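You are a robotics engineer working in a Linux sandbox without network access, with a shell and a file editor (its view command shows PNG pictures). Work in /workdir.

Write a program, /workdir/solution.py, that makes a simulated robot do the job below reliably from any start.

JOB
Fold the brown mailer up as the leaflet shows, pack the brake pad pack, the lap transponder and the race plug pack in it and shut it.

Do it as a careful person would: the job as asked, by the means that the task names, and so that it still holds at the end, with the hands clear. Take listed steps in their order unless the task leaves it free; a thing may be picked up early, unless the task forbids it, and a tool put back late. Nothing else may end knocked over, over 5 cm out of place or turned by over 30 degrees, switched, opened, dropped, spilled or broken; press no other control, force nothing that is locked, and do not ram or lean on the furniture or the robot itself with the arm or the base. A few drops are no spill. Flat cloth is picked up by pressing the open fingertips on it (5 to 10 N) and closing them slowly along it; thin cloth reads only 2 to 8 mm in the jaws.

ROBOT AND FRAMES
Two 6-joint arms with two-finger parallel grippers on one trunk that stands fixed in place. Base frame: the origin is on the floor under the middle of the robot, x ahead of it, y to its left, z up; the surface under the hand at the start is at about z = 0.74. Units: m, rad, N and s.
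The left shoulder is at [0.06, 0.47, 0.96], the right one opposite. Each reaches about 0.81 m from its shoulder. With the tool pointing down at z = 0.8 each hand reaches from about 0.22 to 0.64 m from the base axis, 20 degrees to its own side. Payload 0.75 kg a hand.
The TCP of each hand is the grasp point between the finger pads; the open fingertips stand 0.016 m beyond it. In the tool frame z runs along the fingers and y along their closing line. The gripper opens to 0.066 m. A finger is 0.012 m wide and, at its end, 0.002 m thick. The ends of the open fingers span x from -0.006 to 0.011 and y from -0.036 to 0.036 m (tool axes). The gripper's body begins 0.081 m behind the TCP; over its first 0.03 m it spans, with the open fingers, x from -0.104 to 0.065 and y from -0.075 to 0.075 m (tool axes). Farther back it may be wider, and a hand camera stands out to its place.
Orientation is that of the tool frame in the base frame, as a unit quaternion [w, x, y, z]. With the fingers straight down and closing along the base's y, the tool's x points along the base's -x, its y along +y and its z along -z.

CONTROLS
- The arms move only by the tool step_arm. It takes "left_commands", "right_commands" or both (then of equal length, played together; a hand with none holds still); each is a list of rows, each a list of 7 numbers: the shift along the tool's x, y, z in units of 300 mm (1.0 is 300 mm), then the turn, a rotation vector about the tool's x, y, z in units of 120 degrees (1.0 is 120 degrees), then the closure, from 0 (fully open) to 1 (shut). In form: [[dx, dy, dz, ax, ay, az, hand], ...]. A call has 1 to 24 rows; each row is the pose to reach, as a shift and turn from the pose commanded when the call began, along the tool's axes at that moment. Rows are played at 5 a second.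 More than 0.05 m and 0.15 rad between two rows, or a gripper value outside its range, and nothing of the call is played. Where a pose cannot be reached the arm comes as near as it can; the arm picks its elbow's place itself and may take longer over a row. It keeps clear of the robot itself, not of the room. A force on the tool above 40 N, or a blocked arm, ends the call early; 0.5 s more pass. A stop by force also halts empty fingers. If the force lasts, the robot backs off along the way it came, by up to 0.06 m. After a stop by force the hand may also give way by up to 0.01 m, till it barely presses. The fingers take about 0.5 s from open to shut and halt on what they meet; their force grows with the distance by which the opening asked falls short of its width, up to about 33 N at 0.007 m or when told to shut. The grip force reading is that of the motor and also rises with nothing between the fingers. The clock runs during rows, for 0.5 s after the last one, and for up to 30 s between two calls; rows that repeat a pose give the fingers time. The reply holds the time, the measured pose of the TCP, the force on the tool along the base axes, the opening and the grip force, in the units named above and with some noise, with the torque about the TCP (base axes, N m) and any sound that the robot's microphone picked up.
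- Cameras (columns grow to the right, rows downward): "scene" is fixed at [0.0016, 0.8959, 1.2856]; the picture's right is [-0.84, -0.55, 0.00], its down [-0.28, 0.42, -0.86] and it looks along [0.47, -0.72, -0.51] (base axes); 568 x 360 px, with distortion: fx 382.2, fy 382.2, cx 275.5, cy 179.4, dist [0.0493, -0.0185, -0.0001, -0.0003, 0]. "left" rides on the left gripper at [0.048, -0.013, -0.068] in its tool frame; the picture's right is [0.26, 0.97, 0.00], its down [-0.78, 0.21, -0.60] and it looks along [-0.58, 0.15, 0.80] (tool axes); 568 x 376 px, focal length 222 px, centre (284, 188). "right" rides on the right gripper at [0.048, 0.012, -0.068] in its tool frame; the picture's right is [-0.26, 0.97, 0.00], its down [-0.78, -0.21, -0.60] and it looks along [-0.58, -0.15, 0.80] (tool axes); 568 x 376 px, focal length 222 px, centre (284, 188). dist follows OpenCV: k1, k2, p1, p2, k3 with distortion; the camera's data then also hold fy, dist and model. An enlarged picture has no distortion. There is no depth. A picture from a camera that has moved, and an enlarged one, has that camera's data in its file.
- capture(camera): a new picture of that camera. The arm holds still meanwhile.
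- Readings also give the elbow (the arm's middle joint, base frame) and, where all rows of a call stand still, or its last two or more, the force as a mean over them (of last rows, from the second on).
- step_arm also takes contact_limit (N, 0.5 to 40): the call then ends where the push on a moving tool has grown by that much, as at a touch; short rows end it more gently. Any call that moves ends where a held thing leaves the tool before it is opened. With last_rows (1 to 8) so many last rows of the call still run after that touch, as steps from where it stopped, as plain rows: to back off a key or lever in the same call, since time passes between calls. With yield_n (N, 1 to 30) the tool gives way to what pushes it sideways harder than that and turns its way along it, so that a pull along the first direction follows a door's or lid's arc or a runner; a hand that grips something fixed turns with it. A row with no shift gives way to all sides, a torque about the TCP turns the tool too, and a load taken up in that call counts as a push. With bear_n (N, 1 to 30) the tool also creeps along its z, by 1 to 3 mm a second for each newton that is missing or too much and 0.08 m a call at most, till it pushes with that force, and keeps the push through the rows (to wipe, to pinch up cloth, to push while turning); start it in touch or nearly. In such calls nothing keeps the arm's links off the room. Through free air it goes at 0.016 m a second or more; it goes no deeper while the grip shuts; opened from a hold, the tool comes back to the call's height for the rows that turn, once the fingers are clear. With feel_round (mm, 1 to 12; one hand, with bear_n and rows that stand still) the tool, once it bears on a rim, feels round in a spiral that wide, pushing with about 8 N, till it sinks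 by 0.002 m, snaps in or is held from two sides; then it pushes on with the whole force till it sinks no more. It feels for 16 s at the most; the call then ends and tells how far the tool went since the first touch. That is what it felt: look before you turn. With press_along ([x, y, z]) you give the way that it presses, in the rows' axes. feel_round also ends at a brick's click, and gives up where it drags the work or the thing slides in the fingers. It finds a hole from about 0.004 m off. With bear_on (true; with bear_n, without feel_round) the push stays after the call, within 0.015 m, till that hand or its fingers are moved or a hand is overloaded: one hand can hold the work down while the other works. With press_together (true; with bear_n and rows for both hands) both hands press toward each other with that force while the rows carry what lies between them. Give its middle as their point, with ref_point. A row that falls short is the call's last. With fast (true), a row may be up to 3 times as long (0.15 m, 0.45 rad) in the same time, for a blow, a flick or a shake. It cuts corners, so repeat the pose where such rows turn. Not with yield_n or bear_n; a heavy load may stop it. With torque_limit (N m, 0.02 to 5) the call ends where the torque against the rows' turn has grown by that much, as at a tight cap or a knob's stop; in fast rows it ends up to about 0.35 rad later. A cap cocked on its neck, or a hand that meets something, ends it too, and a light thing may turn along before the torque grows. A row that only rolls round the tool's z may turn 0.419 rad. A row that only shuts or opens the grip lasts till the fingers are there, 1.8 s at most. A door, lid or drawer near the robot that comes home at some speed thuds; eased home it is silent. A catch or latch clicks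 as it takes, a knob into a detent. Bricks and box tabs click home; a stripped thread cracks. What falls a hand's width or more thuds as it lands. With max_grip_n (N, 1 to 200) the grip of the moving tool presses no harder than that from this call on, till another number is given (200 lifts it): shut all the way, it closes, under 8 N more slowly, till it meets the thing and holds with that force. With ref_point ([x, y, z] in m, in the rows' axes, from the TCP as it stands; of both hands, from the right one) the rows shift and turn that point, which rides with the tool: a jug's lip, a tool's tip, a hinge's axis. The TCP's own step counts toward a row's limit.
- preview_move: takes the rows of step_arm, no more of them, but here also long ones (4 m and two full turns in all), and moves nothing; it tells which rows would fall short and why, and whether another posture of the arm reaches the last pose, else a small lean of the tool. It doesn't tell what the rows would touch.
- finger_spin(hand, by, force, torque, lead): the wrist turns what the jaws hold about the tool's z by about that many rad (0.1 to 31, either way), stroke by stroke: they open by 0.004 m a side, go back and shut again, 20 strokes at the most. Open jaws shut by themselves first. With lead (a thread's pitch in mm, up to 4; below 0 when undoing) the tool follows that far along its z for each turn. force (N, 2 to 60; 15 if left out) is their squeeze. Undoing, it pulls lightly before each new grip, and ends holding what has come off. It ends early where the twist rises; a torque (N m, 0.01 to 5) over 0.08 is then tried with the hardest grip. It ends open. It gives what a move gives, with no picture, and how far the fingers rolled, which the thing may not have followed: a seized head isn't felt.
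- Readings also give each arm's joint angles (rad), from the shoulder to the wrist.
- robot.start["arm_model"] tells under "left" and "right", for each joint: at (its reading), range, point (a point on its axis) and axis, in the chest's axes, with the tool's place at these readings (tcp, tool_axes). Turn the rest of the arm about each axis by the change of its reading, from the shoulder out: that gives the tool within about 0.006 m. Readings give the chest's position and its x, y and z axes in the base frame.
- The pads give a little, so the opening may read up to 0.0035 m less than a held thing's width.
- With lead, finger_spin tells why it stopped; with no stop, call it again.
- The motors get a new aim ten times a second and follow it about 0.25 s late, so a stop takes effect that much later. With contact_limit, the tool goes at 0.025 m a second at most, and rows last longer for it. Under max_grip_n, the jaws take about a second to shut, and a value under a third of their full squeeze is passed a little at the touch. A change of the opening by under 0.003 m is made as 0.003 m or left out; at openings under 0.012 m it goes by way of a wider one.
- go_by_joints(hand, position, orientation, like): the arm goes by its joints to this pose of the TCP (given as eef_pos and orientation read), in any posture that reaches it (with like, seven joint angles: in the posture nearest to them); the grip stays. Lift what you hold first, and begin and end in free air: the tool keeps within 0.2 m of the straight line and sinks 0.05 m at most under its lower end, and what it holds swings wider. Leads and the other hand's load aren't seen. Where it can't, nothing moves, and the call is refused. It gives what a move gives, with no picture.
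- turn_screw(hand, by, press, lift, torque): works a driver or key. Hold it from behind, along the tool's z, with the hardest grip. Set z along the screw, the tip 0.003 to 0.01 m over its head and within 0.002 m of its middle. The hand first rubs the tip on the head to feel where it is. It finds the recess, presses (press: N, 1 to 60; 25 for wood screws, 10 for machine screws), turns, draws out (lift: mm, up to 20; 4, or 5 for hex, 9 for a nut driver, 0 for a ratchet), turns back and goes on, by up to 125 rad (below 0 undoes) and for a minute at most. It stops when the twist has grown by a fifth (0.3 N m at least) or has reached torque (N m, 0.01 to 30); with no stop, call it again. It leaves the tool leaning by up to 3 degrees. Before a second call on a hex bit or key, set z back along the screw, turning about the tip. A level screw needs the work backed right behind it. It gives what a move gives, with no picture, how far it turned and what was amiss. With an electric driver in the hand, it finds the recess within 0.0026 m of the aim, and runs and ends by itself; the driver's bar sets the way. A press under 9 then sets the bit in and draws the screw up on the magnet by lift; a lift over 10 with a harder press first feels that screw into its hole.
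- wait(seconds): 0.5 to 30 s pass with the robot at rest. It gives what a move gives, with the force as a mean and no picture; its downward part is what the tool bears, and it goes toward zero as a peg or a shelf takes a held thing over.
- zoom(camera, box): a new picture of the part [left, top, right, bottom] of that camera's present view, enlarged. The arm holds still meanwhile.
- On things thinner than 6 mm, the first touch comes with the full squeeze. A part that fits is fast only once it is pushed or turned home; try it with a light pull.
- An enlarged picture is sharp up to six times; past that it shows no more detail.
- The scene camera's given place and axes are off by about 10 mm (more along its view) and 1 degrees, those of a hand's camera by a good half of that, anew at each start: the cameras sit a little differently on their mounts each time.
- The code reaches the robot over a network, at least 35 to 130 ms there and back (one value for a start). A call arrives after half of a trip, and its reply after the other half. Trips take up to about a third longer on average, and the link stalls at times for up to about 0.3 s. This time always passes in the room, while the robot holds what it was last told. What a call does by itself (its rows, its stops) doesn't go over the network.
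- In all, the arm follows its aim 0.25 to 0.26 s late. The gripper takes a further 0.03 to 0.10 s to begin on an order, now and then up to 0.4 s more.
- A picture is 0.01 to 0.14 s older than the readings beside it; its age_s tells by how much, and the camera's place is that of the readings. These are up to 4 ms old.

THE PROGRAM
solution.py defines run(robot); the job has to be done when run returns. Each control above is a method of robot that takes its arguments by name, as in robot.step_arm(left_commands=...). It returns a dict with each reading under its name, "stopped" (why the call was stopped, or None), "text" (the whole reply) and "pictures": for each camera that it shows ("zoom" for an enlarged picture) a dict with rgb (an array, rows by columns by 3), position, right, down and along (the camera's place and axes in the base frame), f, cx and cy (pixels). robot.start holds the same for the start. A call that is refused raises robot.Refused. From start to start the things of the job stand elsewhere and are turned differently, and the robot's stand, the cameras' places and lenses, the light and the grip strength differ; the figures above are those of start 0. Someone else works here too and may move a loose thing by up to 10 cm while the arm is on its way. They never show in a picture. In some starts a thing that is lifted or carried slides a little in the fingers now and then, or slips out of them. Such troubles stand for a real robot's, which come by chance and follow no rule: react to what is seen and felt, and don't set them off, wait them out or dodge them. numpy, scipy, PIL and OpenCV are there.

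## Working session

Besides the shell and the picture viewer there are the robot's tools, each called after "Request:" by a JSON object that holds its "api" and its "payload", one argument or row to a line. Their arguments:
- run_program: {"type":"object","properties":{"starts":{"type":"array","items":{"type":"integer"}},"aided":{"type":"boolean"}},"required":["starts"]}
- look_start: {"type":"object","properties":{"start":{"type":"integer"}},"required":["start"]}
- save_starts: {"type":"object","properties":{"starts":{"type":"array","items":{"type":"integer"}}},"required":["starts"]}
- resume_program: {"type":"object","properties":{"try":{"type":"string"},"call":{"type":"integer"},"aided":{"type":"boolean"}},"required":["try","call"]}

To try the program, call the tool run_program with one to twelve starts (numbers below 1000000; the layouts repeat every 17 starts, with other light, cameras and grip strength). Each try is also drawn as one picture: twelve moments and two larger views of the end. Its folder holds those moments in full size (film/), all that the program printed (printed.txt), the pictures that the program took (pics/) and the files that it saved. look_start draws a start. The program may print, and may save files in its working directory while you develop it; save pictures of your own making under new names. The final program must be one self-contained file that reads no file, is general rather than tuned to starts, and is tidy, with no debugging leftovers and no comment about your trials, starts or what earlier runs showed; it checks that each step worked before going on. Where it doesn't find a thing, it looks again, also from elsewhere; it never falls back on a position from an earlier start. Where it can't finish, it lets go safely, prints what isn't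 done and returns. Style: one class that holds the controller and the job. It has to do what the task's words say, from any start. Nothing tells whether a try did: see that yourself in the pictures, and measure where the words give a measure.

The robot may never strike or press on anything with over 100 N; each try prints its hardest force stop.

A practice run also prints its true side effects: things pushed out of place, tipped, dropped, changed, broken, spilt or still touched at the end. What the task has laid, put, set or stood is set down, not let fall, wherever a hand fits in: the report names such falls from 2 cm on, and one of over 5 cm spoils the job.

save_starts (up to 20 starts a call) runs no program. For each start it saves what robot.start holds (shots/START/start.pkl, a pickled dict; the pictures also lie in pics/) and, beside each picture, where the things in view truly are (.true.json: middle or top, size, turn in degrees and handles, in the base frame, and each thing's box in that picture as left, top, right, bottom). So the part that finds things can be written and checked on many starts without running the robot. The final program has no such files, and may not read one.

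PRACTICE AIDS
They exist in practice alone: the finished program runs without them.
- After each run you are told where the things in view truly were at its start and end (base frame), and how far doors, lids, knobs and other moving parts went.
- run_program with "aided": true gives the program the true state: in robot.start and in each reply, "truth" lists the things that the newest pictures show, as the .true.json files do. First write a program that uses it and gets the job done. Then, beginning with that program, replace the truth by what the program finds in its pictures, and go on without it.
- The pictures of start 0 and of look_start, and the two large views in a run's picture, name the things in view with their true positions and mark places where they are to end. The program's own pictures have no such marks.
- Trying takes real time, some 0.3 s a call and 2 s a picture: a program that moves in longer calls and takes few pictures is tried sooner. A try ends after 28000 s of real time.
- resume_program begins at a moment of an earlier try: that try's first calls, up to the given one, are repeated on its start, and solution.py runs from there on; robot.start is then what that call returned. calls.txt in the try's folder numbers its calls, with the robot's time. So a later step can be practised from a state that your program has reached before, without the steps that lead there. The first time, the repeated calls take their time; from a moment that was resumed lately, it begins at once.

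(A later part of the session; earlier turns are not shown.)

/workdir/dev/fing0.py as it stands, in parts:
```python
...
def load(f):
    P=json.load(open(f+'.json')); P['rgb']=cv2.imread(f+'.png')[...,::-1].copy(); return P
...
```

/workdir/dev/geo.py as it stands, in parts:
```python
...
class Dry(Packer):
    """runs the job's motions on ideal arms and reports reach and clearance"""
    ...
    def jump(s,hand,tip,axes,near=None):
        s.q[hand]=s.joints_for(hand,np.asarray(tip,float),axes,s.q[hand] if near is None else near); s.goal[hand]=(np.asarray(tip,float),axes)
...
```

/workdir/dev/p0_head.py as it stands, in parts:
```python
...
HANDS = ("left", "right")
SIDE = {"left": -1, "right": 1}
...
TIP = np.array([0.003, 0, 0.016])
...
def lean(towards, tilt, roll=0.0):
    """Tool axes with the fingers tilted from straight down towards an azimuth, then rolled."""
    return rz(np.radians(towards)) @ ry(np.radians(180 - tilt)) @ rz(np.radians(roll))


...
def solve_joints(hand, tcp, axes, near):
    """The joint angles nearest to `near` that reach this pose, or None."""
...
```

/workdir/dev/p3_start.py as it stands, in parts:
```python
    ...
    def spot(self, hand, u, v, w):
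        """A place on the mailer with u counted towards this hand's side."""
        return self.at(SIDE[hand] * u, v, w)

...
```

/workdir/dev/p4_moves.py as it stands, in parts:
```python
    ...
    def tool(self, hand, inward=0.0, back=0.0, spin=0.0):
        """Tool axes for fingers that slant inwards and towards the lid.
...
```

```bash
cd /workdir && cat dev/p2_see.py dev/p3_start.py dev/p4_moves.py dev/p9_dev.py
```

```text
    # ---------------------------------------------------------------- the cameras

    def view_of(self, camera, picture):
        """A picture with all that is needed to place its camera."""
        view = {k: picture[k] for k in ("f", "fy", "cx", "cy", "dist") if k in picture}
        axes = Rotation.from_matrix(np.c_[picture["right"], picture["down"], picture["along"]]).as_matrix()
        view.update(camera=camera, given=(np.array(picture["position"]), axes),
                    image=cv2.GaussianBlur(picture["rgb"].astype(np.float32), (0, 0), 0.6))
        if camera in HANDS:
            q = self.joints(camera)
            view.update(q=q, torque=weight_torque(camera, q), read=chain(camera, q)[:2],
                        gap=self.reading[camera + "_gripper_width"])
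        return self.posed(view)

    def posed(self, view, error=None):
        """Sets the camera's corrected place and axes in a view."""
        camera, (at, axes) = view["camera"], view["given"]
        if camera == "scene":
            e = self.scene_error if error is None else error
            view.update(at=at + e[:3], axes=turn(e[3:]) @ axes)
            return view
        e = self.error[camera] if error is None else error
        tcp, tool = self.true_tool(camera, view["q"], e, view["torque"])
        read_tcp, read_tool = view["read"]
        view.update(at=tcp + tool @ (read_tool.T @ (at - read_tcp) + e[9:12]),
                    axes=tool @ turn(e[12:15]) @ read_tool.T @ axes, tool=(tcp, tool))
        return view

    def look(self, camera, box=None):
        if box is None:
            reply = self.robot.capture(camera=camera)
        else:
            reply = self.robot.zoom(camera=camera, box=[int(b) for b in box])
        self.seen = reply
        return self.view_of(camera, reply["pictures"][camera if box is None else "zoom"])

    @staticmethod
    def colours(image):
        """Masks of card colour and of table colour."""
        r, g, b = np.moveaxis(np.nan_to_num(image) + 1.0, -1, 0)
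        card = (r > 1.17 * b) & (r > 0.99 * g) & (r < 1.5 * g) & (r < 2.6 * b) & (r > 55)
        table = (g > 1.12 * r) & (b > 1.03 * r) & (b < 1.35 * g) & (g > 35)
        return card, table

    # ---------------------------------------------------------------- the mailer's frame

    def frame(self, place=None):
        x, y, yaw = self.place if place is None else place
        return np.array([x, y, TABLE]), rz(yaw)

    def at(self, u, v, w):
        """A place on the mailer in the base frame."""
        origin, axes = self.frame()
        return origin + axes @ np.array([u, v, w], float) / 1000

    def local(self, point):
        origin, axes = self.frame()
        return (point - origin) @ axes * 1000

    # ---------------------------------------------------------------- finding the flat blank

    def find_blank(self, views):
        """Matches the blank's shape against the card and table colours seen on the table top."""
        cell = 0.005
        xs, ys = np.arange(-0.2, 1.1, cell), np.arange(-0.8, 0.8, cell)
        grid = np.stack([*np.meshgrid(xs, ys, indexing="ij"), np.full((len(xs), len(ys)), TABLE)], -1)
        evidence = np.zeros(grid.shape[:2], np.float32)
        for view in views:
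            pixels, depth = project(view, grid)
            card, table = self.colours(sample(view["image"], pixels))
            evidence += (card * 1.0 - table) * (depth > 0.05)
        evidence = np.clip(evidence, -1, 1)
        best = (-np.inf, None)
        for yaw in np.radians(np.arange(0, 360, 3)):
            shape = np.zeros((125, 125), np.uint8)
            for _, _, _, outline in PANELS.values():
                corners = np.array(outline) @ rz(yaw)[:2, :2].T / (1000 * cell) + 62
                cv2.fillPoly(shape, [np.round(corners[:, ::-1] * 16).astype(np.int32)], 1, shift=4)
            template = 2.0 * shape - cv2.dilate(shape, np.ones((11, 11), np.uint8))
            score = cv2.matchTemplate(evidence, template.astype(np.float32), cv2.TM_CCORR) / np.abs(template).sum()
            i, j = np.unravel_index(score.argmax(), score.shape)
            if score[i, j] > best[0]:
                best = (score[i, j], np.array([xs[i + 62], ys[j + 62], wrap(yaw)]))
        return best

    @staticmethod
    def blank_edges(step=5.0):
        """Points along the cut edges of the blank's upper face and the directions out of the card there."""
        outlines = [np.array(panel[3], float) for panel in PANELS.values()]
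        points, normals = [], []
        for outline in outlines + [np.array(slot, float) for slot in SLOTS]:
            for a, b in zip(outline, np.roll(outline, -1, 0)):
                count = int(np.linalg.norm(b - a) / step + 0.3)
                normal = unit([b[1] - a[1], a[0] - b[0]])
                for s in (np.arange(count) + 0.5) / max(count, 1):
                    p = a + (b - a) * s
                    covered = any(cv2.pointPolygonTest(o.astype(np.float32), tuple(p + 2.5 * normal), False) >= 0
                                  for o in outlines)
                    slot = 79 < abs(p[0]) < 84 and abs(p[1]) < 40
                    tab = abs(p[0]) > 210 and 15 < abs(p[1]) < 41
                    if slot or not (covered or tab):
                        points.append([*p, CARD])
                        normals.append([*normal, 0])
        return np.array(points) / 1000, np.array(normals)

    def finger_mask(self, view, margin=0.003):
        """Where the hand's own fingers lie in its picture."""
        mask = np.zeros(view["image"].shape[:2], np.uint8)
        if view["camera"] in HANDS:
            tcp, tool = view["tool"]
            for side in (-1, 1):
                corners = np.array([(x + np.sign(x) * margin, side * (view["gap"] / 2 + y + d * margin), z)
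                                    for z, xs, ys in ((0.016 + margin, (-0.003, 0.008), (0, 0.002)),
                                                      (-0.035, (-0.02, 0.022), (0.005, 0.026)),
                                                      (-0.05, (-0.025, 0.028), (0.007, 0.028)))
                                    for x in xs for y, d in zip(ys, (-1, 1))])
                pixels = project(view, tcp + corners @ tool.T)[0]
                cv2.fillConvexPoly(mask, cv2.convexHull(np.clip(pixels, -4000, 4000).astype(np.int32)), 1)
        return mask > 0

    def scan(self, view, points, normals, reach):
        """Image profiles across model edges: the offsets along them, their pixels and colours, and their directions."""
        pixels, depth = project(view, points)
        along = project(view, points + 1e-4 * normals[1])[0] - pixels
        across = unit(np.c_[along[:, 1], -along[:, 0]] + 1e-12)
        scale = ((project(view, points + 1e-4 * normals[0])[0] - pixels) * across).sum(1) / 1e-4
        across *= np.sign(scale)[:, None]
        width = np.clip(reach * view["f"] / np.maximum(depth, 0.02), 1.5, 45)
        span = np.ceil(np.percentile(width[depth > 0.02], 90) if (depth > 0.02).any() else 2)
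        offsets = np.arange(-span - 3, span + 3.1, 0.5)
        profile = sample(view["image"], pixels[:, None] + offsets[None, :, None] * across[:, None])
        return offsets, pixels, profile, across, width, (depth > 0.02) & (np.abs(scale) * depth / view["f"] > 0.2)

    @staticmethod
    def peaks(strength, offsets, width):
        """The offset of the strongest edge in each profile, to a part of a pixel, and its strength."""
        strength = np.nan_to_num(strength)
        rows = np.arange(len(strength))
        best = np.clip((strength * (np.abs(offsets) <= width[:, None])).argmax(1), 1, len(offsets) - 2)
        a, b, c = strength[rows, best - 1], strength[rows, best], strength[rows, best + 1]
        shift = np.clip(0.5 * (a - c) / np.minimum(a - 2 * b + c, -1e-6), -1, 1)
        return offsets[best] + 0.5 * shift, np.where((b >= a) & (b >= c), b, 0)

    def match_blank(self, view, edges, reach):
        """Finds the flat blank's edges near where the model puts them."""
        origin, axes = self.frame()
        out = edges[1] @ axes.T
        offsets, pixels, profile, across, width, usable = self.scan(
            view, origin + edges[0] @ axes.T, (out, np.cross([0, 0, 1], out)), reach)
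        red = profile[..., 0]
        card = self.colours(profile[:, 1:-11])[0] & ~self.colours(profile[:, 9:-3])[0] | \
            self.colours(profile[:, 1:-11])[0] & (red[:, 9:-3] < 0.7 * red[:, 1:-11])
        shift, strength = self.peaks(card * (red[:, 5:-7] - red[:, 7:-5]) / (red[:, 1:-11] + 10), offsets[6:-6], width)
        found = pixels + across * shift[:, None]
        usable &= (strength > 0.06) & ~(sample(self.finger_mask(view).astype(np.float32), found) != 0)
        return np.flatnonzero(usable), found[usable], across[usable]

    def finger_edges(self, gap):
        """Points on the fingertips' outlines in the tool frame, with the directions along them and out of them."""
        points, along, out = [], [], []
        for side in (-1, 1):
            near, far = np.array([0.008, gap / 2 - 0.0001, 0.016]), np.array([-0.002, gap / 2 - 0.0001, 0.016])
            for a, d, away in ((near + [0.0004, 0.0028, -0.002], [0.0051, 0.0116, -0.026], [1, 0.3, 0.3]),
                               (far + [-0.0007, 0.0002, -0.002], [-0.0099, 0.0028, -0.028], [0, -1, 0]),
                               (near - [0.0015, 0, 0], [-0.007, 0, 0], [0, -1, 0.3])):
                for s in np.linspace(0, 1, 10):
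                    points.append((a + s * np.array(d)) * [1, side, 1])
                    along.append(unit(d) * [1, side, 1])
                    out.append(unit(away) * [1, side, 1])
        return np.array(points), np.array(along), np.array(out)

    def match_fingers(self, view, reach):
        tcp, tool = view["tool"]
        points, along, out = self.finger_edges(view["gap"])
        offsets, pixels, profile, across, width, usable = self.scan(
            view, tcp + points @ tool.T, (out @ tool.T, along @ tool.T), reach)
        light = profile[..., 1]
        dark = light[:, :-12] < 0.62 * light[:, 12:]
        shift, strength = self.peaks(dark * (light[:, 7:-5] - light[:, 5:-7]), offsets[6:-6], width)
        usable &= strength > 6
        return points[usable], (pixels + across * shift[:, None])[usable], across[usable]

    def find_mount(self, view):
        """A first estimate of the hand camera's shift on its mount, from where its open fingers appear."""
        hand = view["camera"]
        light = np.log(view["image"][..., 1] + 12)
        tcp, tool = view["tool"]
        points, along, out = self.finger_edges(view["gap"])
        world = tcp + points @ tool.T
        pixels = project(view, world)[0]
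        tangent = project(view, world + 1e-4 * along @ tool.T)[0] - pixels
        across = unit(np.c_[tangent[:, 1], -tangent[:, 0]])
        across *= np.sign(((project(view, world + 1e-4 * out @ tool.T)[0] - pixels) * across).sum(1))[:, None]
        best = np.zeros(3)
        for step, count, width in ((0.0015, 11, 3.0), (0.0005, 4, 1.5)):
            steps = np.arange(-count, count + 1) * step
            shifts = best + np.stack(np.meshgrid(steps, steps, steps), -1).reshape(-1, 3)
            pixels = project(view, world[None] - (shifts @ tool.T)[:, None])[0]
            width *= view["f"] / 222
            contrast = np.nan_to_num(sample(light, pixels + width * across) - sample(light, pixels - width * across))
            best = shifts[np.clip(contrast, -0.5, 0.7).sum(1).argmax()]
        self.error[hand][9:12] += best

    def calibrate(self, views, finger_views=(), reaches=(0.016, 0.01, 0.006, 0.003, 0.002), keep=False):
        """Fits the blank's place and the errors of the arms and cameras to the edges in the pictures."""
        edges = self.blank_edges()
        mean, information = self.belief
        part = {"left": slice(3, 21), "right": slice(21, 39), "scene": slice(39, 45)}
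        x = np.r_[self.place, self.error["left"], self.error["right"], self.scene_error]
        for reach in reaches:
            matches = [(v, False, self.match_blank(self.posed(v), edges, reach)) for v in views]
            matches += [(v, True, self.match_fingers(self.posed(v), min(reach / 4, 0.002))) for v in finger_views]

            def miss(values, view, fingers, match):
                self.posed(view, values[part[view["camera"]]])
                origin, axes = view["tool"] if fingers else self.frame(values[:3])
                points = origin + (match[0] if fingers else edges[0][match[0]]) @ axes.T
                return ((project(view, points)[0] - match[1]) * match[2]).sum(1)

            for _ in range(4):
                normal, gradient = information.copy(), information @ (x - mean)
                for view, fingers, match in matches:
                    if len(match[0]) < 8:
                        continue
                    free = np.r_[0:3, part[view["camera"]]]
                    r = miss(x, view, fingers, match)
                    slope = np.array([miss(x + 1e-5 * np.eye(45)[k], view, fingers, match) - r for k in free]).T / 1e-5
                    noise = max(0.5, reach * 250)
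                    weight = 1 / (1 + (r / noise) ** 2) / (noise ** 2 * max(len(r) / 25, 1))
                    normal[np.ix_(free, free)] += slope.T @ (slope * weight[:, None])
                    gradient[free] += slope.T @ (r * weight)
                x = x - np.linalg.solve(normal, gradient)
            self.place, self.scene_error = x[:3].copy(), x[39:].copy()
            self.error = {h: x[part[h]].copy() for h in HANDS}
        if keep:
            information = np.eye(45)
            information[3:, 3:] = normal[3:, 3:] - normal[3:, :3] @ np.linalg.solve(normal[:3, :3], normal[:3, 3:])
            self.belief = x, information
        self.goal = {h: self.tip(h) for h in HANDS}
        return [(len(m[0]), float(np.median(np.abs(miss(x, v, f, m)))) if len(m[0]) else np.inf) for v, f, m in matches]

    def lean(self, hand, towards, tilt, roll=0.0):
        """Tool axes in the mailer's frame, written for the right hand and mirrored for the left.

        `towards` is 0 for fingers that point inwards along u and 90 for fingers that point to the lid.
        """
        side = SIDE[hand]
        return lean(np.degrees(self.place[2]) + 90 + side * (90 - towards), tilt, side * roll)

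    def spot(self, hand, u, v, w):
        """A place on the mailer with u counted towards this hand's side."""
        return self.at(SIDE[hand] * u, v, w)

    def towards(self, hand, u, v, w):
        return rz(self.place[2]) @ np.array([SIDE[hand] * u, v, w], float)

    def survey(self):
        start = self.robot.start["pictures"]
        self.scene0 = start["scene"]
        self.views = [self.view_of(c, start[c]) for c in ("scene", *HANDS)]
        for view in self.views[1:]:
            self.find_mount(view)
            self.posed(view)
        score, self.place = self.find_blank(self.views)
        self.calibrate(self.views, self.views[1:])
        for h in HANDS:
            self.jump(h, [0.3, -SIDE[h] * 0.2, 0.97], lean(SIDE[h] * 50, 10))
        fingers = []
        for k, (x, y, z, az, tilt, roll) in enumerate(((0.30, 0.12, 0.92, 50, 5, 0), (0.27, 0.12, 0.84, 20, 20, 0), (0.36, 0.12, 0.85, 90, 35, 90),
                                          (0.36, 0.17, 0.83, 90, 30, 0), (0.47, 0.15, 0.86, 100, 20, 0), (0.36, 0.15, 0.88, 60, 10, 70))):
            self.play(free=True, **{h: self.line(h, [x, -SIDE[h] * y, z], lean(SIDE[h] * az, tilt, SIDE[h] * roll)) for h in HANDS})
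            self.views += [self.look(h) for h in HANDS]
            if k == 2:
                fingers = [self.look(h, [164, 105, 404, 264]) for h in HANDS]
        print([(a, round(b, 2)) for a, b in self.calibrate(self.views, fingers, keep=True)])


    # ---------------------------------------------------------------- moves on the mailer

    def tool(self, hand, inward=0.0, back=0.0, spin=0.0):
        """Tool axes for fingers that slant inwards and towards the lid.

        Without spin the jaws close along v and the camera is on the hand's own side; spin turns the camera
        from there towards the front.
        """
        side = SIDE[hand]
        inward, back, spin = np.radians([inward, back, spin])
        return rz(self.place[2]) @ rx(back) @ ry(side * inward) @ rz(-side * spin) @ np.diag([side, -side, -1.0])

    @staticmethod
    def toe(axes, gap, finger=None):
        """From the middle between the fingertips to the lowest tip: of both, or of the one that lies towards `finger`."""
        side = 0.0 if finger is None else np.sign(axes[:, 1] @ finger)
        across = side * gap / 2 if side else -np.clip(axes[2, 1] / 0.03, -1, 1) * (gap / 2 + 0.002)
        return axes @ [-0.005 * np.clip(axes[2, 0] / 0.1, -1, 1), across, 0]

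    def on(self, hand, panel, point):
        """Where a point of the flat blank now is, with u counted towards this hand's side."""
        shift, axes = panel_frames(self.angles, self.base)[panel]
        return self.at(*(shift + axes @ (np.array(point, float) * [SIDE[hand], 1, 1])))

    def facing(self, hand, panel, vector):
        """A direction on the flat blank as it now lies on a panel."""
        return rz(self.place[2]) @ panel_frames(self.angles, self.base)[panel][1] @ (np.array(vector, float) * [SIDE[hand], 1, 1])

    def swing(self, hand, panel, point, angles, axes, gap, finger=None, push=None, to_point=None, to_axes=None, step=6.0):
        """Rows that keep a fingertip on a point of a panel while its creases fold to these angles."""
        before = dict(self.angles)
        count = int(np.ceil(max(abs(angles[name] - before[name]) for name in angles) / step))
        point, rows = np.array(point, float), []
        slide = 0 if to_point is None else to_point - point
        roll = np.zeros(3) if to_axes is None else turn_vector(axes.T @ to_axes)
        for s in np.arange(1, count + 1) / count:
            self.angles.update({name: before[name] + s * (angle - before[name]) for name, angle in angles.items()})
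            now = axes @ turn(roll * s)
            rows.append((self.on(hand, panel, point + s * slide) - self.toe(now, gap, finger), now, 1 - gap / FULL_OPEN,
                         None if push is None else self.facing(hand, panel, push)))
        return rows

    def against(self, hand, panel, point, axes, gap=0.0, finger=None):
        """The fingertips' place when a finger, or the shut pair, lies against a panel's outer face with its tip at `point`."""
        side = 0.0 if finger is None else np.sign(axes[:, 1] @ finger)
        s = np.linspace(0, 1, 80)[:, None]
        flanks = np.vstack([(1 - s) * [x0, sign * y0, 0] + s * [x1, sign * y1, -51] for x0, x1 in ((-5.5, -22), (4.5, 19))
                            for y0, y1 in ((0, 5), (2, 26)) for sign in ((side,) if side else (-1, 1))])
        flat = np.array([SIDE[hand] * point[0], point[1], 0]) + flanks @ axes.T @ rz(self.place[2]) @ panel_frames(self.angles, self.base)[panel][1]
        outline = cv2.convexHull(np.array(PANELS[panel][3], np.float32))
        over = [cv2.pointPolygonTest(outline, (p[0], p[1]), False) >= 0 for p in flat]
        return self.on(hand, panel, (*point, -flat[over, 2].max())) - axes[:, 1] * side * gap / 2

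    def sweep(self, hand, panel, crease, stops, gap=0.0, finger=None, step=5.0):
        """Rows that push a panel round a crease. Each stop is an angle, the tip's point, the tool axes and a force."""
        rows = []
        for (a0, p0, r0, f0), (a1, p1, r1, f1) in zip(stops, stops[1:]):
            count = int(np.ceil(max(abs(a1 - a0) / step, np.linalg.norm(turn_vector(r0.T @ r1)) / 0.11, 1)))
            for s in np.arange(1, count + 1) / count:
                self.angles[crease] = a0 + s * (a1 - a0)
                axes = r0 @ turn(s * turn_vector(r0.T @ r1))
                rows.append((self.against(hand, panel, np.add(p0, s * np.subtract(p1, p0)), axes, gap, finger), axes,
                             1 - gap / FULL_OPEN, self.facing(hand, panel, (0, 0, f0 + s * (f1 - f0)))))
                self.trace(rows[-1])
        return rows

    def reach_goal(self, hand, within=0.0012, most=8.0, tries=5):
        """Presses on against a light resistance until the fingertips are at their goal."""
        tip, axes = self.goal[hand]
        push = np.zeros(3)
        for _ in range(tries):
            miss = tip - self.tip(hand)[0]
            if np.linalg.norm(miss) < within:
                break
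            tcp, _, points, hinges = chain(hand, self.joints(hand))
            jacobian = np.cross(hinges, tcp + axes @ TIP - points).T
            push += 0.8 * np.linalg.solve(jacobian / STIFFNESS @ jacobian.T, miss)
            push *= min(1.0, most / np.linalg.norm(push))
            self.play(**{hand: [(tip, axes, self.closure[hand], push.copy())] * 2})
        return push

    def hold(self, hand, u, v, axes, gap, force=HOLD, height=25):
        """Pins the card to the table with the fingertips."""
        tip = self.spot(hand, u, v, CARD) - self.toe(axes, gap)
        self.play(**{hand: self.route(hand, [dict(tip=tip + UP * height / 1000, axes=axes, gap=gap), dict(tip=tip + UP * 0.006, speed=0.08),
                                             dict(tip=tip, speed=0.03)] + [dict(push=-UP * force * s) for s in (0.3, 0.6, 1, 1)])})

    def lift_off(self, hand, height=25):
        self.play(**{hand: self.route(hand, [dict(), dict(), dict(tip=self.goal[hand][0] + UP * height / 1000, speed=0.08)])})

    def braced(self, hand, rows, force=HOLD):
        """Runs the rows of one hand while the other pins the card and takes up their push."""
        other = OTHER[hand]
        brace = [(*self.goal[other], self.closure[other], -UP * force - (0 if r[3] is None else r[3] * [0.9, 0.9, 0])) for r in rows]
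        self.play(**{hand: rows, other: brace})

    def raise_edge(self, hand, panel, edge, way, axes, gap, crease, angle, rest, force=11.0):
        """Leans a fingertip against the cut edge of a flat panel and carries that edge up by friction."""
        along = self.towards(hand, *way, 0)
        touch = self.on(hand, panel, (*edge, 0)) - self.toe(axes, gap, -along)
        clear = touch - along * 0.008
        self.play(**{hand: self.route(hand, [dict(tip=clear + UP * 0.025, axes=axes, gap=gap), dict(tip=clear + UP * 0.005, speed=0.07)])})
        self.settle(hand)
        self.play(**{hand: self.route(hand, [dict(tip=clear, speed=0.025), dict(push=-2 * UP), dict(tip=touch, speed=0.015, push=-2 * UP)])})
        self.braced(hand, self.route(hand, [dict(push=along * force * s - 2 * UP) for s in (0.25, 0.5, 0.75, 1, 1)]))
        self.where("edge", *HANDS)
        shift, rows = (self.tip(hand)[0] - touch) * [1, 1, 0], []
        for to, step in ((0.6, 0.3), (2, 0.7), (5, 1.5), (angle, 2.5)):
            rows += self.swing(hand, panel, (*edge, 0), {crease: to}, axes, gap, -along, push=np.r_[way, 0] * force, step=step)
        self.braced(hand, [(r[0] + shift, *r[1:]) for r in rows])
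        self.say("raised", cams=(hand,))
        rows = self.swing(hand, panel, (*edge, 0), {crease: rest}, axes, gap, -along, push=np.r_[way, 0] * force, step=4)
        self.braced(hand, [(r[0] + shift, *r[1:3], r[3] * s) for r, s in zip(rows, np.linspace(0.8, 0, len(rows)))])
        self.move(hand, self.goal[hand][0] - self.facing(hand, panel, (*way, 0)) * 0.012, speed=0.04)
    # dev helpers
    def trouble(self, text):
        print("TROUBLE", " | ".join(l for l in text.split("\n") if not l.startswith(("left_", "right_", "chest", "left joints", "right joints"))))
    def truth(self, reply=None):
        reply = self.seen if reply is None else reply
        return {t["name"].replace("brown mailer ", ""): t for t in reply.get("truth") or []}
    def say(self, label="", cams=("scene",), half=0.16, centre=(0, 20, 30)):
        d = {}
        for c in cams:
            if c == "scene":
                v = self.view_of("scene", self.scene0)
                px, z = project(v, self.at(*centre)); h = half * v["f"] / z / 1.5
                H, W = v["image"].shape[:2]
                self.look("scene", [max(px[0] - 1.58 * h, 0), max(px[1] - h, 0), min(px[0] + 1.58 * h, W), min(px[1] + h, H)])
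            else:
                self.look(c)
            d.update(self.truth())
        s = " ".join("%s=%.1f" % ("".join(w[0] for w in n.split()).upper() if " " in n else n, t["now"]) for n, t in sorted(d.items()) if "now" in t and abs(t["now"]) > .6)
        m = d.get("brown mailer")
        if m: s += " | M %s %s t%s" % (self.local(np.array(m["centre"])).round(0), round(m["yaw"] - np.degrees(self.place[2]), 1), m["tilt"])
        print("[%s t=%.0f]" % (label, self.reading["time"]), s, "|", " ".join("%s %s/%s" % (h[0], self.local(self.tip(h)[0]).round(1), (self.local(self.tip(h)[0]) - self.local(self.goal[h][0])).round(1)) for h in HANDS if self.tip(h)[0][2] < .9))
        return d
    def trace(self, row): pass
    def wait(self, t): self.reading = self.robot.wait(seconds=t)
    def fix(self, d):
        m = d.get("brown mailer")
        if m and m["tilt"] < 2: self.place = np.r_[np.array(m["centre"][:2]) - [.001, -.0005], np.radians(m["yaw"] + .7)]
        for n, t in d.items():
            k = n.replace(" wall", "").replace("lid wing", "wing").replace(" flap", "")
            if "now" in t and k in self.angles: self.angles[k] = t["now"]
    def where(self, label, *hands):
        print("  ", label, " ".join("%s %s/%s g%.1f F%s" % (h[0], self.local(self.tip(h)[0]).round(1), (self.local(self.tip(h)[0]) - self.local(self.goal[h][0])).round(1), self.reading[h + "_gripper_width"] * 1000, (np.array(self.reading[h + "_force"]) @ rz(self.place[2])).round(0)) for h in hands), *[k for k in self.reading if not k.startswith(("left", "right", "chest", "time", "stopped", "text", "pictures", "truth"))])
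    def dump(self, name):
        import pickle
        pickle.dump({k: v for k, v in self.__dict__.items() if k not in ("robot", "seen", "views")}, open(name + ".pkl", "wb"))
        print("DUMP", name, "t", self.reading["time"], "calls", getattr(self.robot, "n", None))

class Counting:
    def __init__(self, robot, n=0):
        self.r, self.n, self.start, self.Refused = robot, n, robot.start, robot.Refused
    def __getattr__(self, name):
        def call(**kw):
            self.n += 1
            return getattr(self.r, name)(**kw)
        return call
np.set_printoptions(precision=4, suppress=True, linewidth=200)
```

```bash
cd /workdir && cat dev/e6.py dev/build.py dev/dry.py dev/geo.py dev/lib.py dev/pics.py
```

```text
L,R='left','right'
def front(s):
    A=s.tool(R,0,15,0)
    s.play(left=s.line(L,s.spot(L,15,85,60),s.tool(L,28,0,0),gap=.04),right=s.line(R,s.spot(R,15,-88,60),A,gap=.066))
    s.hold(L,0,85,s.tool(L,28,0,0),.04)
    s.base='back'
    s.raise_edge(R,'front',(0,-103.7),(0,1),A,.066,'back',34,10)
    s.say('floor up',cams=(R,))
    B=s.tool(R,0,25,0); f=s.towards(R,0,-1,0); gap=.066; U=24
    toe=s.toe(B,gap,f)
    s.play(right=s.route(R,[dict(tip=s.spot(R,0,-113.5,25)-s.toe(A,.066,f),speed=.08),dict(tip=s.spot(R,U,-113.5,8)-toe,axes=B,gap=gap),dict(tip=s.spot(R,U,-113,2)-toe,speed=.05),dict(tip=s.spot(R,U,-106.5,1.5)-toe,speed=.04)]))
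    s.lift_off(L,35); s.base='floor'; s.angles['front']=9
    s.hold(L,28,16,s.tool(L,38,0,0),.04)
    s.say('held',cams=(R,))
    rows=s.sweep(R,'front','front',[(9,(U,-104.5),B,4),(30,(U,-102),B,4),(70,(U,-100),B,3)],gap,f,4)
    s.braced(R,rows); s.wait(3); s.say('70',cams=(R,))
    s.braced(R,s.sweep(R,'front','front',[(70,(U,-100),B,2),(25,(U,-102),B,0)],gap,f,7))
    s.lift_off(L,15); s.hold(L,46,36,s.tool(L,35,0,0),.02,height=15)
    s.fix(s.say('reheld',cams=(R,)))
    C=s.tool(R,10,14,0)
    rows=s.sweep(R,'front','front',[(25,(U,-102),B,0),(70,(U,-100),B,4),(110,(U+12,-100),B,4.5),(152,(U+24,-100),C,5)],gap,f)
    for a,b in ((0,9),(9,17),(17,21),(21,24),(24,99)): s.braced(R,rows[a:b]); s.say('seg',cams=(R,)); s.where('',L,R)
    s.wait(6)
    s.say('147',cams=(R,))
    s.braced(R,s.sweep(R,'front','front',[(152,(U+24,-100),C,4),(110,(U+12,-100),B,1.5),(75,(U,-100),B,0)],gap,f,7))
    s.angles['front']=88
    s.fix(s.say('front',cams=(R,)))
    s.play(right=s.line(R,s.goal[R][0]+UP*.05))
def back(s):
    s.lift_off(L,80); W=s.tool(L,48,14,0); P=(60,236)
    s.play(left=s.line(L,s.spot(L,90,226,80),W,gap=0),right=s.line(R,s.spot(R,20,-8,90),s.tool(R,28,0,0),gap=.02))
    s.hold(R,-10,-10,s.tool(R,28,0,0),.02)
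    s.fix(s.say('hold',cams=(L,)))
    low=s.spot(L,66,233,3)-s.toe(W,0)
    s.play(left=s.route(L,[dict(tip=low+s.towards(L,.015,0,.005)),dict(tip=low,speed=.04)]))
    s.say('under',cams=(L,))
    V=s.tool(L,55,0,0)
    s.braced(L,s.sweep(L,'tuck','back',[(7,(64,236),W,0),(14,P,W,0.5),(25,P,W,1),(45,(58,232),V,1),(78,(58,228),V,1)],step=3)); s.wait(4)
    s.say('78',cams=(L,'scene'))
    s.braced(L,s.sweep(L,'tuck','back',[(78,(58,228),V,1),(36,(58,232),V,0)],step=5))
    s.lift_off(R,75)
    s.move(R,s.spot(R,195,15,60),s.tool(R,32,0,0),gap=.06)
    s.hold(R,198,15,s.tool(R,32,0,0),.06)
    s.fix(s.say('reheld',cams=(L,)))
    X=s.tool(L,45,-10,0); Y=s.tool(L,15,0,0)
    s.braced(L,s.sweep(L,'tuck','back',[(36,(58,232),V,0),(80,(58,228),V,1),(120,(50,228),X,1),(149,(30,224),Y,1)],step=4)); s.wait(6)
    s.say('146',cams=(L,'scene'))
    s.braced(L,s.sweep(L,'tuck','back',[(149,(30,224),Y,1),(120,(50,228),X,1),(76,(58,228),V,0)],step=5))
    s.angles['back']=88
    s.fix(s.say('back',cams=(L,'scene')))
def job(s):
    front(s); s.dump('front'); back(s); s.dump('back')
def run(robot):
    s=resumed(robot); job(s)
"""build.py exp.py [state.pkl] -> solution.py (dev build)"""
import sys,glob,pickle,base64,zlib
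src=''.join(open(f).read() for f in sorted(glob.glob('/workdir/dev/p[0-9]_*.py')))
if len(sys.argv)>2:
    st=pickle.load(open(sys.argv[2],'rb'))
    st['reading']={k:v for k,v in st['reading'].items() if k!='pictures'}
    if 'scene0' in st:
        import numpy as np
        st['scene0']=dict(st['scene0'],rgb=np.zeros_like(st['scene0']['rgb']))
    src+='\nSTATE=%r\n'%base64.b64encode(zlib.compress(pickle.dumps(st)))
    src+='''
def resumed(robot):
    import pickle,base64,zlib
    s=Packer(robot); s.__dict__.update(pickle.loads(zlib.decompress(base64.b64decode(STATE)))); s.robot=Counting(robot); return s
'''
if len(sys.argv)>1: src+='\n'+open(sys.argv[1]).read()
open('/workdir/solution.py','w').write(src)
import sys
exec(open('/workdir/dev/lib.py').read()); exec(open('/workdir/dev/geo.py').read()); exec(open(sys.argv[1]).read())
s=Dry([float(a) for a in sys.argv[2:5]] if len(sys.argv)>4 else (.361,.004,-90))
for h in HANDS: s.jump(h,[.36,-SIDE[h]*.15,.88],lean(SIDE[h]*60,10,SIDE[h]*70))
job(s); s.say('end')
pickle.dump(s.film,open('/tmp/film.pkl','wb'))
# dev only: hand and box geometry for clearance checks and drawings
from scipy.spatial import ConvexHull
def boxpts(x,y,z): return np.array([(a,b,c) for a in x for b in y for c in z],float)
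def hand_parts(hand,gap):
    g=gap*500; P={}
    for s,n in ((-1,'f-'),(1,'f+')):
        P[n]=np.vstack([boxpts((-2.5,7.5),(s*g,s*(g+2)),(16,)),boxpts((-19,22),(s*(g+5),s*(g+26)),(-35,)),boxpts((-19,22),(s*(g+7),s*(g+28)),(-60,))])
        P[n+'c']=boxpts((-20,22),(s*(g+4),s*(g+32)),(-60,-85))
    P['rail']=boxpts((-24,26),(-75,75),(-81,-108))
    P['house']=np.vstack([boxpts((-104,-60),(-23,23),(-81,-125)),boxpts((-25,),(-23,23),(-105,-135))])
    c=MOUNT[hand][0]*1000
    P['cam']=np.vstack([boxpts((42,65),(c[1]-13,c[1]+13),(-65,-90))])
    P['wrist']=boxpts((-30,35),(-30,30),(-108,-225))
    return {k:v/1000 for k,v in P.items()}
def draw_hand(im,view,hand,tip,axes,gap,col=(0,255,0)):
    for n,p in hand_parts(hand,gap).items():
        px=project(view,tip+(p-TIP)@axes.T)[0]
        cv2.polylines(im,[cv2.convexHull(px.astype(np.int32))],True,col,1)

def planes(p):
    return ConvexHull(p).equations
def cloud(p,step=.005):
    h=ConvexHull(p); out=[]
    for t in p[h.simplices]:
        n=int(max(np.linalg.norm(t[0]-t[1]),np.linalg.norm(t[0]-t[2]),np.linalg.norm(t[1]-t[2]))/step)+1
        out+=[t[0]+(t[1]-t[0])*i/n+(t[2]-t[0])*j/n for i in range(n+1) for j in range(n+1-i)]
    return np.unique(np.round(np.array(out)/step*2),axis=0)*step/2
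_pp={}
def panel_cloud(n):
    if n not in _pp:
        o=np.array(PANELS[n][3],float); pts=[]
        for a,b in zip(o,np.roll(o,-1,0)):
            k=int(np.linalg.norm(b-a)/2)+1; pts+=[a+(b-a)*i/k for i in range(k)]
        pts+=[(u,v) for u in np.arange(o[:,0].min(),o[:,0].max(),5) for v in np.arange(o[:,1].min(),o[:,1].max(),5) if cv2.pointPolygonTest(o.astype('f4'),(float(u),float(v)),False)>0]
        _pp[n]=np.c_[np.array(pts),np.full(len(pts),CARD/2)]
    return _pp[n]
_hp={}
def parts(hand,gap):
    k=(hand,round(gap,3))
    if k not in _hp: _hp[k]={n:(planes(p),p,cloud(p,.008)) for n,p in hand_parts(hand,gap).items()}
    return _hp[k]
def dist(eq,pts): return (pts@eq[:,:3].T+eq[:,3]).max(1).min()
from scipy.spatial import cKDTree
class Dry(Packer):
    """runs the job's motions on ideal arms and reports reach and clearance"""
    def __init__(s,place,start=5):
        Packer.__init__(s,Fake(shot(start))); s.place=np.array([place[0],place[1],np.radians(place[2])])
        s.q={h:Packer.joints(s,h) for h in HANDS}; s.worst={}; s.track=[]; s.label='start'; s.rows=0; s.film=[]; s.reading=dict(s.reading)
    def joints(s,h): return s.q[h] if hasattr(s,'q') else Packer.joints(s,h)
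    def note(s,k,d):
        s.worst[k]=min(s.worst.get(k,9),d)
    def check(s,angles):
        F=panel_frames(angles,s.base); o,R=s.frame(); clouds={}
        for h in HANDS:
            tcp,A,pts,_=chain(h,s.q[h]); P=parts(h,FULL_OPEN*(1-s.closure[h]))
            clouds[h]=np.vstack([tcp+c@A.T for _,_,c in P.values()])
            for pn in PANELS:
                w=o+(F[pn][0]+panel_cloud(pn)@F[pn][1].T)@R.T/1000; l=(w-tcp)@A
                if np.linalg.norm(l-[0,0,-.07],axis=1).min()>.17: continue
                for n,(eq,_,_) in P.items(): s.note((h[0],n[:1] if n[0]=='f' else n,pn),dist(eq,l)-.0014)
            for n,(_,p,c) in P.items():
                w=tcp+c@A.T
                if n[0]!='f': s.note((h[0],n,'TABLE'),w[:,2].min()-TABLE)
                s.note((h[0],n,'PLATFORM'),np.maximum(w[:,0]-.185,w[:,2]-.845).min())
            s.note((h[0],'q4',''),abs(s.q[h][4])*.04); s.note((h[0],'reach',''),.603-np.linalg.norm(pts[3]-pts[0]))
            s.note((h[0],'limit',''),np.minimum(s.q[h]-JOINT_LOW,JOINT_HIGH-s.q[h]).min()*.1)
        s.note(('hands','',''),cKDTree(clouds['left']).query(clouds['right'])[0].min()-.015)
        s.film.append((s.label,dict(angles),{h:(s.q[h].copy(),s.closure[h]) for h in HANDS},s.place.copy(),s.base))
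    def play(s,free=False,squeeze=None,**paths):
        n=max(len(r) for r in paths.values()); s.rows+=n+2.5
        for k in range(n):
            ang=s.angles
            for h,rows in paths.items():
                r=rows[min(k,len(rows)-1)]; q=s.joints_for(h,r[0],r[1],s.q[h])
                if q is None: s.note((h[0],'UNREACHABLE',''),-1)
                else:
                    if np.abs(q-s.q[h]).max()>.6: s.note((h[0],'FLIP',''),-np.abs(q-s.q[h]).max()/1000)
                    s.q[h]=q
                s.goal[h],s.closure[h]=r[:2],r[2]
                s.reading[h+'_gripper_width']=FULL_OPEN*(1-r[2])
                ang=next((a for t,a in s.track if np.linalg.norm(t-r[0])<1e-7),ang)
            s.check(ang)
        s.track=[]
    def swing(s,hand,panel,point,angles,*a,**k):
        before=dict(s.angles); rows=Packer.swing(s,hand,panel,point,angles,*a,**k)
        for i,r in enumerate(rows):
            f=(i+1)/len(rows); s.track.append((r[0],{n:before[n]+f*(s.angles[n]-before[n]) for n in before}))
        return rows
    def trace(s,r): s.track.append((r[0],dict(s.angles)))
    def wait(s,t): s.rows+=t*5
    def fix(s,d): pass
    def send(s,steps,squeeze=None): s.rows+=len(steps)+2.5
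    def jump(s,hand,tip,axes,near=None):
        s.q[hand]=s.joints_for(hand,np.asarray(tip,float),axes,s.q[hand] if near is None else near); s.goal[hand]=(np.asarray(tip,float),axes)
    def settle(s,*a,**k): pass
    def reach_goal(s,*a,**k): pass
    def where(s,*a,**k): pass
    def dump(s,*a,**k): pass
    def say(s,label='',*a,**k):
        bad=[(k,d) for k,d in s.worst.items() if d<(.012 if k[1]!='f' else -.0005 if k[2]=='floor' else .003)]
        print('%-14s t=%3.0f'%(label,s.rows*.2),'; '.join('%s %.0f'%(' '.join(x for x in k if x),d*1000) for k,d in sorted(bad,key=lambda x:x[1])[:9]))
        s.worst={}; s.label=label
def sketch(frame,az=-60,el=30,size=380,scale=.95):
    label,angles,hands,place,base=frame; F=panel_frames(angles,base); R=rz(place[2]); o=np.array([place[0],place[1],TABLE])
    C=(rz(np.radians(az+90))@rx(np.radians(90-el))); faces=[]
    for n in PANELS:
        faces.append((F[n][0]+np.c_[np.array(PANELS[n][3]),np.full(len(PANELS[n][3]),1.4)]@F[n][1].T,(215,170,115)))
    for h,(q,c) in hands.items():
        tcp,A=chain(h,q)[:2]
        for n,p in hand_parts(h,FULL_OPEN*(1-c)).items():
            w=(tcp+p@A.T-o)@R*1000; faces+=[(w[t],(90,110,200) if h=='left' else (90,170,110)) for t in ConvexHull(p).simplices]
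    im=np.full((size,size,3),245.); zb=np.full((size,size),-1e9); Y,X=np.mgrid[:size,:size]
    for p,col in faces:
        c=(p-[0,10,80])@C*scale; px=np.c_[size/2+c[:,0],size/2-c[:,1]]; nrm=unit(np.cross(c-c.mean(0),np.roll(c,-1,0)-c.mean(0)).sum(0))
        if abs(nrm[2])<.02: continue
        m=np.zeros((size,size),'u1'); cv2.fillPoly(m,[np.round(px).astype('i4')],1)
        if len(p)>3: cv2.polylines(m,[np.round(px).astype('i4')],True,2)
        z=c[0,2]-(nrm[0]*(X-size/2-c[0,0])+nrm[1]*(size/2-Y-c[0,1]))/nrm[2]; k=(m>0)&(z>zb); zb[k]=z[k]
        im[k]=np.array(col)*(.55+.45*abs(nrm@unit([.3,.5,.8]))); im[k&(m==2)]=40
    im=im.astype('u1'); cv2.putText(im,label,(3,14),0,.45,(0,0,0),1); return im
import glob,pickle,json
exec(''.join(open(f).read() for f in sorted(glob.glob('/workdir/dev/p[0-9]_*.py'))))
class Fake:
    Refused=Exception
    def __init__(s,start): s.start=start
def shot(n): return pickle.load(open(f'/workdir/shots/{n}/start.pkl','rb'))
def true0(n):
    d={}
    for c in ['scene','left','right']:
        for t in json.load(open(f'/workdir/shots/{n}/pics/000_{c}.true.json'))['things']: d[t['name']]=t
    return d
def save(f,im): cv2.imwrite(f,np.ascontiguousarray(np.clip(im,0,255).astype('u1')[...,::-1]))
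def tile(ims,n):
    h=max(i.shape[0] for i in ims);w=max(i.shape[1] for i in ims); W=np.zeros((h*((len(ims)+n-1)//n),w*n,3),'u1')
    for k,i in enumerate(ims): W[k//n*h:k//n*h+i.shape[0],k%n*w:k%n*w+i.shape[1]]=np.clip(i,0,255)
    return W
"""pics.py run first count cols [scale] : montage of the run's pictures (negative first counts from the end)"""
import sys,glob,cv2,numpy as np
run=glob.glob('/workdir/runs/%03d_*'%int(sys.argv[1]))[0]; fs=sorted(glob.glob(run+'/pics/*.png'),key=lambda f:int(f.split('/')[-1].split('_')[0]))
if len(sys.argv)>6: fs=[f for f in fs if any(k in f for k in sys.argv[6].split(','))]
a=int(sys.argv[2]); n=int(sys.argv[3]); c=int(sys.argv[4]); sc=float(sys.argv[5]) if len(sys.argv)>5 else 1
fs=fs[a:][:n]; ims=[cv2.resize(cv2.imread(f),None,fx=sc,fy=sc,interpolation=cv2.INTER_AREA) for f in fs]
h=max(i.shape[0] for i in ims);w=max(i.shape[1] for i in ims); W=np.zeros((h*((len(ims)+c-1)//c),w*c,3),'u1')
for k,(i,f) in enumerate(zip(ims,fs)):
    i=(255*(i/255.)**.8).astype('u1'); cv2.putText(i,f.split('/')[-1][:-4],(3,14),0,.45,(0,255,255),1); W[k//c*h:k//c*h+i.shape[0],k%c*w:k%c*w+i.shape[1]]=i
cv2.imwrite('/tmp/a.png',W)
```

```bash
cd /workdir && ls runs | tail -5 && python3 dev/dry.py dev/e6.py .39 0 -90; ls start0/pics; cat shots/5/pics/000_scene.true.json | head -c 3500
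```

```text
027_start5
028_start5
029_start5
030_start5
031_start5
raised         t= 15 hands -1; r f front -1; l f back 0
floor up       t= 18 r f front -1; l f back 0; hands 8
held           t= 23 r f front -2; l f back 0; r rail PLATFORM 0
70             t= 30 hands -7; r f front -1; r rail PLATFORM 8; l rail left front ear 12
reheld         t= 35 hands -3; r f front -0
seg            t= 37 r f front -0
seg            t= 40 hands 4
seg            t= 41 hands 5
seg            t= 42 hands -9
seg            t= 43 hands -14; r f front 1
147            t= 49 
front          t= 52 hands -11; r f front 1
hold           t= 59 r f front 3; hands 3
under          t= 61 l UNREACHABLE -1000; r f front 3; l limit 5
78             t= 70 l UNREACHABLE -1000; l f tuck -1; l limit 1; r f front 3; r rail lid 4; r rail right wing 10
reheld         t= 79 l UNREACHABLE -1000; l f tuck -5; r f right inner 1; r f front 3; l limit 5; r rail lid 9
146            t= 91 l f tuck -1; r f right inner 1; l limit 4
back           t= 95 l f tuck -1; r f right inner 1
end            t= 95 
000_left.json
000_left.png
000_right.json
000_right.png
000_scene.json
000_scene.png
{"time_s": 0.0, "things": [{"name": "brown mailer", "centre": [0.361, 0.004, 0.741], "size": [0.176, 0.108, 0.003], "yaw": -90.0, "tilt": 0, "foot_top_z": [0.74, 0.743], "box": [287, 175, 375, 238]}, {"name": "brake pad pack", "centre": [0.498, 0.306, 0.748], "size": [0.075, 0.05, 0.017], "yaw": 74.0, "tilt": 0, "foot_top_z": [0.74, 0.757], "box": [148, 255, 209, 302]}, {"name": "brown mailer inside", "top": [0.365, 0.004, 0.743], "size": [0.132, 0.081], "yaw": -90.0}, {"name": "lap transponder", "centre": [0.56, -0.348, 0.749], "size": [0.058, 0.042, 0.018], "yaw": 84.0, "tilt": 0, "foot_top_z": [0.74, 0.758], "box": [299, 107, 323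, 122]}, {"name": "race plug pack", "centre": [0.412, -0.36, 0.751], "size": [0.085, 0.024, 0.022], "yaw": 53.0, "tilt": 0, "foot_top_z": [0.74, 0.762], "box": [351, 114, 384, 131]}, {"name": "brown mailer left outer wall", "centre": [0.362, 0.122, 0.741], "moves": "turns", "axis": [1.0, -0.01, 0.0], "pivot": [0.362, 0.092, 0.741], "now": -0.0, "shut_open": [90.0, 0.0], "box": [271, 220, 344, 259]}, {"name": "brown mailer left front ear", "centre": [0.28, 0.113, 0.741], "handles": [[0.284, 0.131, 0.741]], "moves": "turns", "axis": [1.0, -0.01, 0.0], "pivot": [0.278, 0.089, 0.741], "now": -0.0, "shut_open": [90.0, 0.0], "box": [337, 237, 376, 262]}, {"name": "brown mailer front wall", "centre": [0.278, 0.005, 0.741], "moves": "turns", "axis": [0.01, 1.0, 0.0], "pivot": [0.307, 0.004, 0.741], "now": 0.0, "shut_open": [90.0, 0.0], "box": [345, 189, 404, 247]}, {"name": "brown mailer left wall top", "centre": [0.363, 0.155, 0.741], "moves": "turns", "axis": [1.0, -0.01, 0.0], "pivot": [0.363, 0.151, 0.741], "now": 0.0, "shut_open": [90.0, 0.0], "box": [272, 239, 329, 260]}, {"name": "brown mailer left back ear", "centre": [0.444, 0.112, 0.741], "handles": [[0.441, 0.13, 0.741]], "moves": "turns", "axis": [1.0, -0.01, 0.0], "pivot": [0.446, 0.088, 0.741], "now": 0.0, "shut_open": [90.0, 0.0], "box": [255, 211, 287, 234]}, {"name": "brown mailer back wall", "centre": [0.445, 0.003, 0.741], "moves": "turns", "axis": [-0.01, -1.0, 0.0], "pivot": [0.415, 0.004, 0.741], "now": -0.0, "shut_open": [90.0, 0.0], "box": [260, 170, 324, 220]}, {"name": "brown mailer left inner wall", "centre": [0.363, 0.187, 0.741], "handles": [[0.363, 0.208, 0.741]], "moves": "turns", "axis": [1.0, -0.01, 0.0], "pivot": [0.363, 0.158, 0.741], "now": 0.0, "shut_open": [90.0, 0.0], "box": [258, 241, 328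, 282]}, {"name": "brown mailer right outer wall", "centre": [0.361, -0.114, 0.741], "moves": "turns", "axis": [-1.0, 0.01, 0.0], "pivot": [0.361, -0.084, 0.741], "now": -0.0, "shut_open": [90.0, 0.0], "box": [325, 163, 384, 189]}, {"name": "brown mailer right front ear", "centre": [0.279, -0.104, 0.741], "handles": [[0.282, -0.122, 0.741]], "moves": "turns", "axis": [-1.0, 0.01, 0.0], "pivot": [0.277, -0.08, 0.741], "now": -0.0, "shut_open": [90.0, 0.0], "box": [376, 179, 406, 197]}, {"name": "brown mailer left lid wing", "centre": [0.528, 0.101, 0.741], "handles": [[0.539, 0.122, 0.741]], "moves": "turns", "axis": [1.0, -0.01, 0.0], "pivot": [0.526, 0.08, 0.741], "now": 0.0, "shut_open": [90.0, 0.0], "box": [212, 196, 261, 217]}, {"name": "brown mailer lid", "centre": [0.527, 0.003, 0.741], "moves": "turns", "axis": [-0.01, -1.0, 0.0], "pivot": [0.474, 0.003, 0.741], "now": -0.0, "shut_open": [90.0, 0.0], "box": [215, 161, 297, 210]}]}
```

View /workdir/start0/pics/000_scene.png

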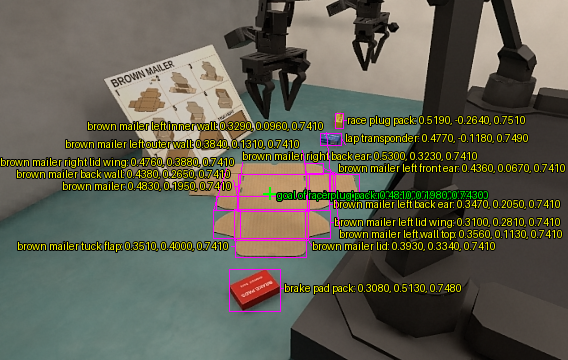

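```bash
cd /workdir && cat > /tmp/r.py <<'E'
exec(open('/workdir/dev/lib.py').read()); exec(open('/workdir/dev/geo.py').read())
s=Dry((.39,0,-90)); L='left'
for h in HANDS: s.jump(h,[.36,-SIDE[h]*.15,.88],lean(SIDE[h]*60,10,SIDE[h]*70))
print(s.q)
for P in ((66,233,3),(66,180,130),(60,90,180),(40,-90,90)):
  for inw,back,spin in ((48,14,0),(48,14,-30),(48,14,30),(48,25,0),(45,14,60),(45,14,-60),(45,14,90),(45,14,-90)):
    A=s.tool(L,inw,back,spin); t=s.spot(L,*P); q=solve_joints(L,t-A@TIP,A,np.array([-.4,.5,1.2,0,1.2,1.2]))
    print(P,inw,back,spin,None if q is None else q.round(2))
E
python3 /tmp/r.py; python3 - <<'E'
import json,glob
for n in range(17):
    names=set()
    for c in ['scene','left','right']:
        for t in json.load(open(f'/workdir/shots/{n}/pics/000_{c}.true.json'))['things']:
            if 'mailer' not in t['name']: names.add(t['name'])
    if n<2: print(names)
E
```

```text
{'left': array([-0.7903,  0.2744,  1.7817, -0.0556,  0.9173, -0.9348]), 'right': array([0.7903, 0.2744, 1.7817, 0.0556, 0.9173, 0.9348])}
(66, 233, 3) 48 14 0 [-0.44  1.25  0.7  -0.95  0.84  1.78]
(66, 233, 3) 48 14 -30 [-0.44  1.25  0.72 -0.96  0.83  2.32]
(66, 233, 3) 48 14 30 [-0.43  1.26  0.68 -0.95  0.84  1.25]
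(66, 233, 3) 48 25 0 [-0.46  1.16  0.94 -1.17  0.63  2.16]
(66, 233, 3) 45 14 60 [-0.45  1.26  0.66 -0.86  0.84  0.65]
(66, 233, 3) 45 14 -60 [-0.45  1.23  0.72 -0.88  0.82  2.77]
(66, 233, 3) 45 14 90 [-0.44  1.26  0.66 -0.86  0.84  0.13]
(66, 233, 3) 45 14 -90 [-0.45  1.23  0.73 -0.88  0.82  3.3 ]
(66, 180, 130) 48 14 0 [-0.48  0.8   1.16 -0.95  0.8   1.76]
(66, 180, 130) 48 14 -30 [-0.48  0.8   1.17 -0.96  0.8   2.29]
(66, 180, 130) 48 14 30 [-0.48  0.81  1.15 -0.95  0.81  1.23]
(66, 180, 130) 48 25 0 [-0.5   0.74  1.32 -1.11  0.61  2.06]
(66, 180, 130) 45 14 60 [-0.49  0.8   1.13 -0.86  0.81  0.62]
(66, 180, 130) 45 14 -60 [-0.49  0.79  1.16 -0.87  0.79  2.73]
(66, 180, 130) 45 14 90 [-0.49  0.81  1.13 -0.86  0.81  0.1 ]
(66, 180, 130) 45 14 -90 [-0.49  0.79  1.16 -0.87  0.79  3.26]
(60, 90, 180) 48 14 0 [-0.58  0.48  1.56 -1.01  0.68  1.78]
(60, 90, 180) 48 14 -30 [-0.58  0.48  1.56 -1.02  0.68  2.31]
(60, 90, 180) 48 14 30 [-0.58  0.49  1.55 -1.01  0.68  1.26]
(60, 90, 180) 48 25 0 [-0.61  0.43  1.68 -1.18  0.5   2.08]
(60, 90, 180) 45 14 60 [-0.59  0.49  1.53 -0.9   0.68  0.63]
(60, 90, 180) 45 14 -60 [-0.6   0.47  1.55 -0.91  0.67  2.73]
(60, 90, 180) 45 14 90 [-0.59  0.49  1.53 -0.9   0.68  0.11]
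(60, 90, 180) 45 14 -90 [-0.6   0.47  1.55 -0.91  0.67  3.26]
(40, -90, 90) 48 14 0 [-0.93  0.38  2.14  1.04 -0.38 -0.39]
(40, -90, 90) 48 14 -30 [-0.93  0.38  2.15  1.03 -0.38  0.14]
(40, -90, 90) 48 14 30 [-0.92  0.38  2.14 -2.09  0.38  2.22]
(40, -90, 90) 48 25 0 [-0.99  0.38  2.21  0.47 -0.39  0.25]
(40, -90, 90) 45 14 60 [-0.94  0.37  2.12 -1.96  0.31  1.55]
(40, -90, 90) 45 14 -60 [-0.95  0.37  2.13  1.13 -0.31  0.54]
(40, -90, 90) 45 14 90 [-0.93  0.37  2.12 -1.97  0.31  1.04]
(40, -90, 90) 45 14 -90 [-0.95  0.37  2.14  1.12 -0.31  1.08]
{'race plug pack', 'lap transponder', 'brake pad pack'}
{'race plug pack', 'lap transponder', 'brake pad pack'}
```

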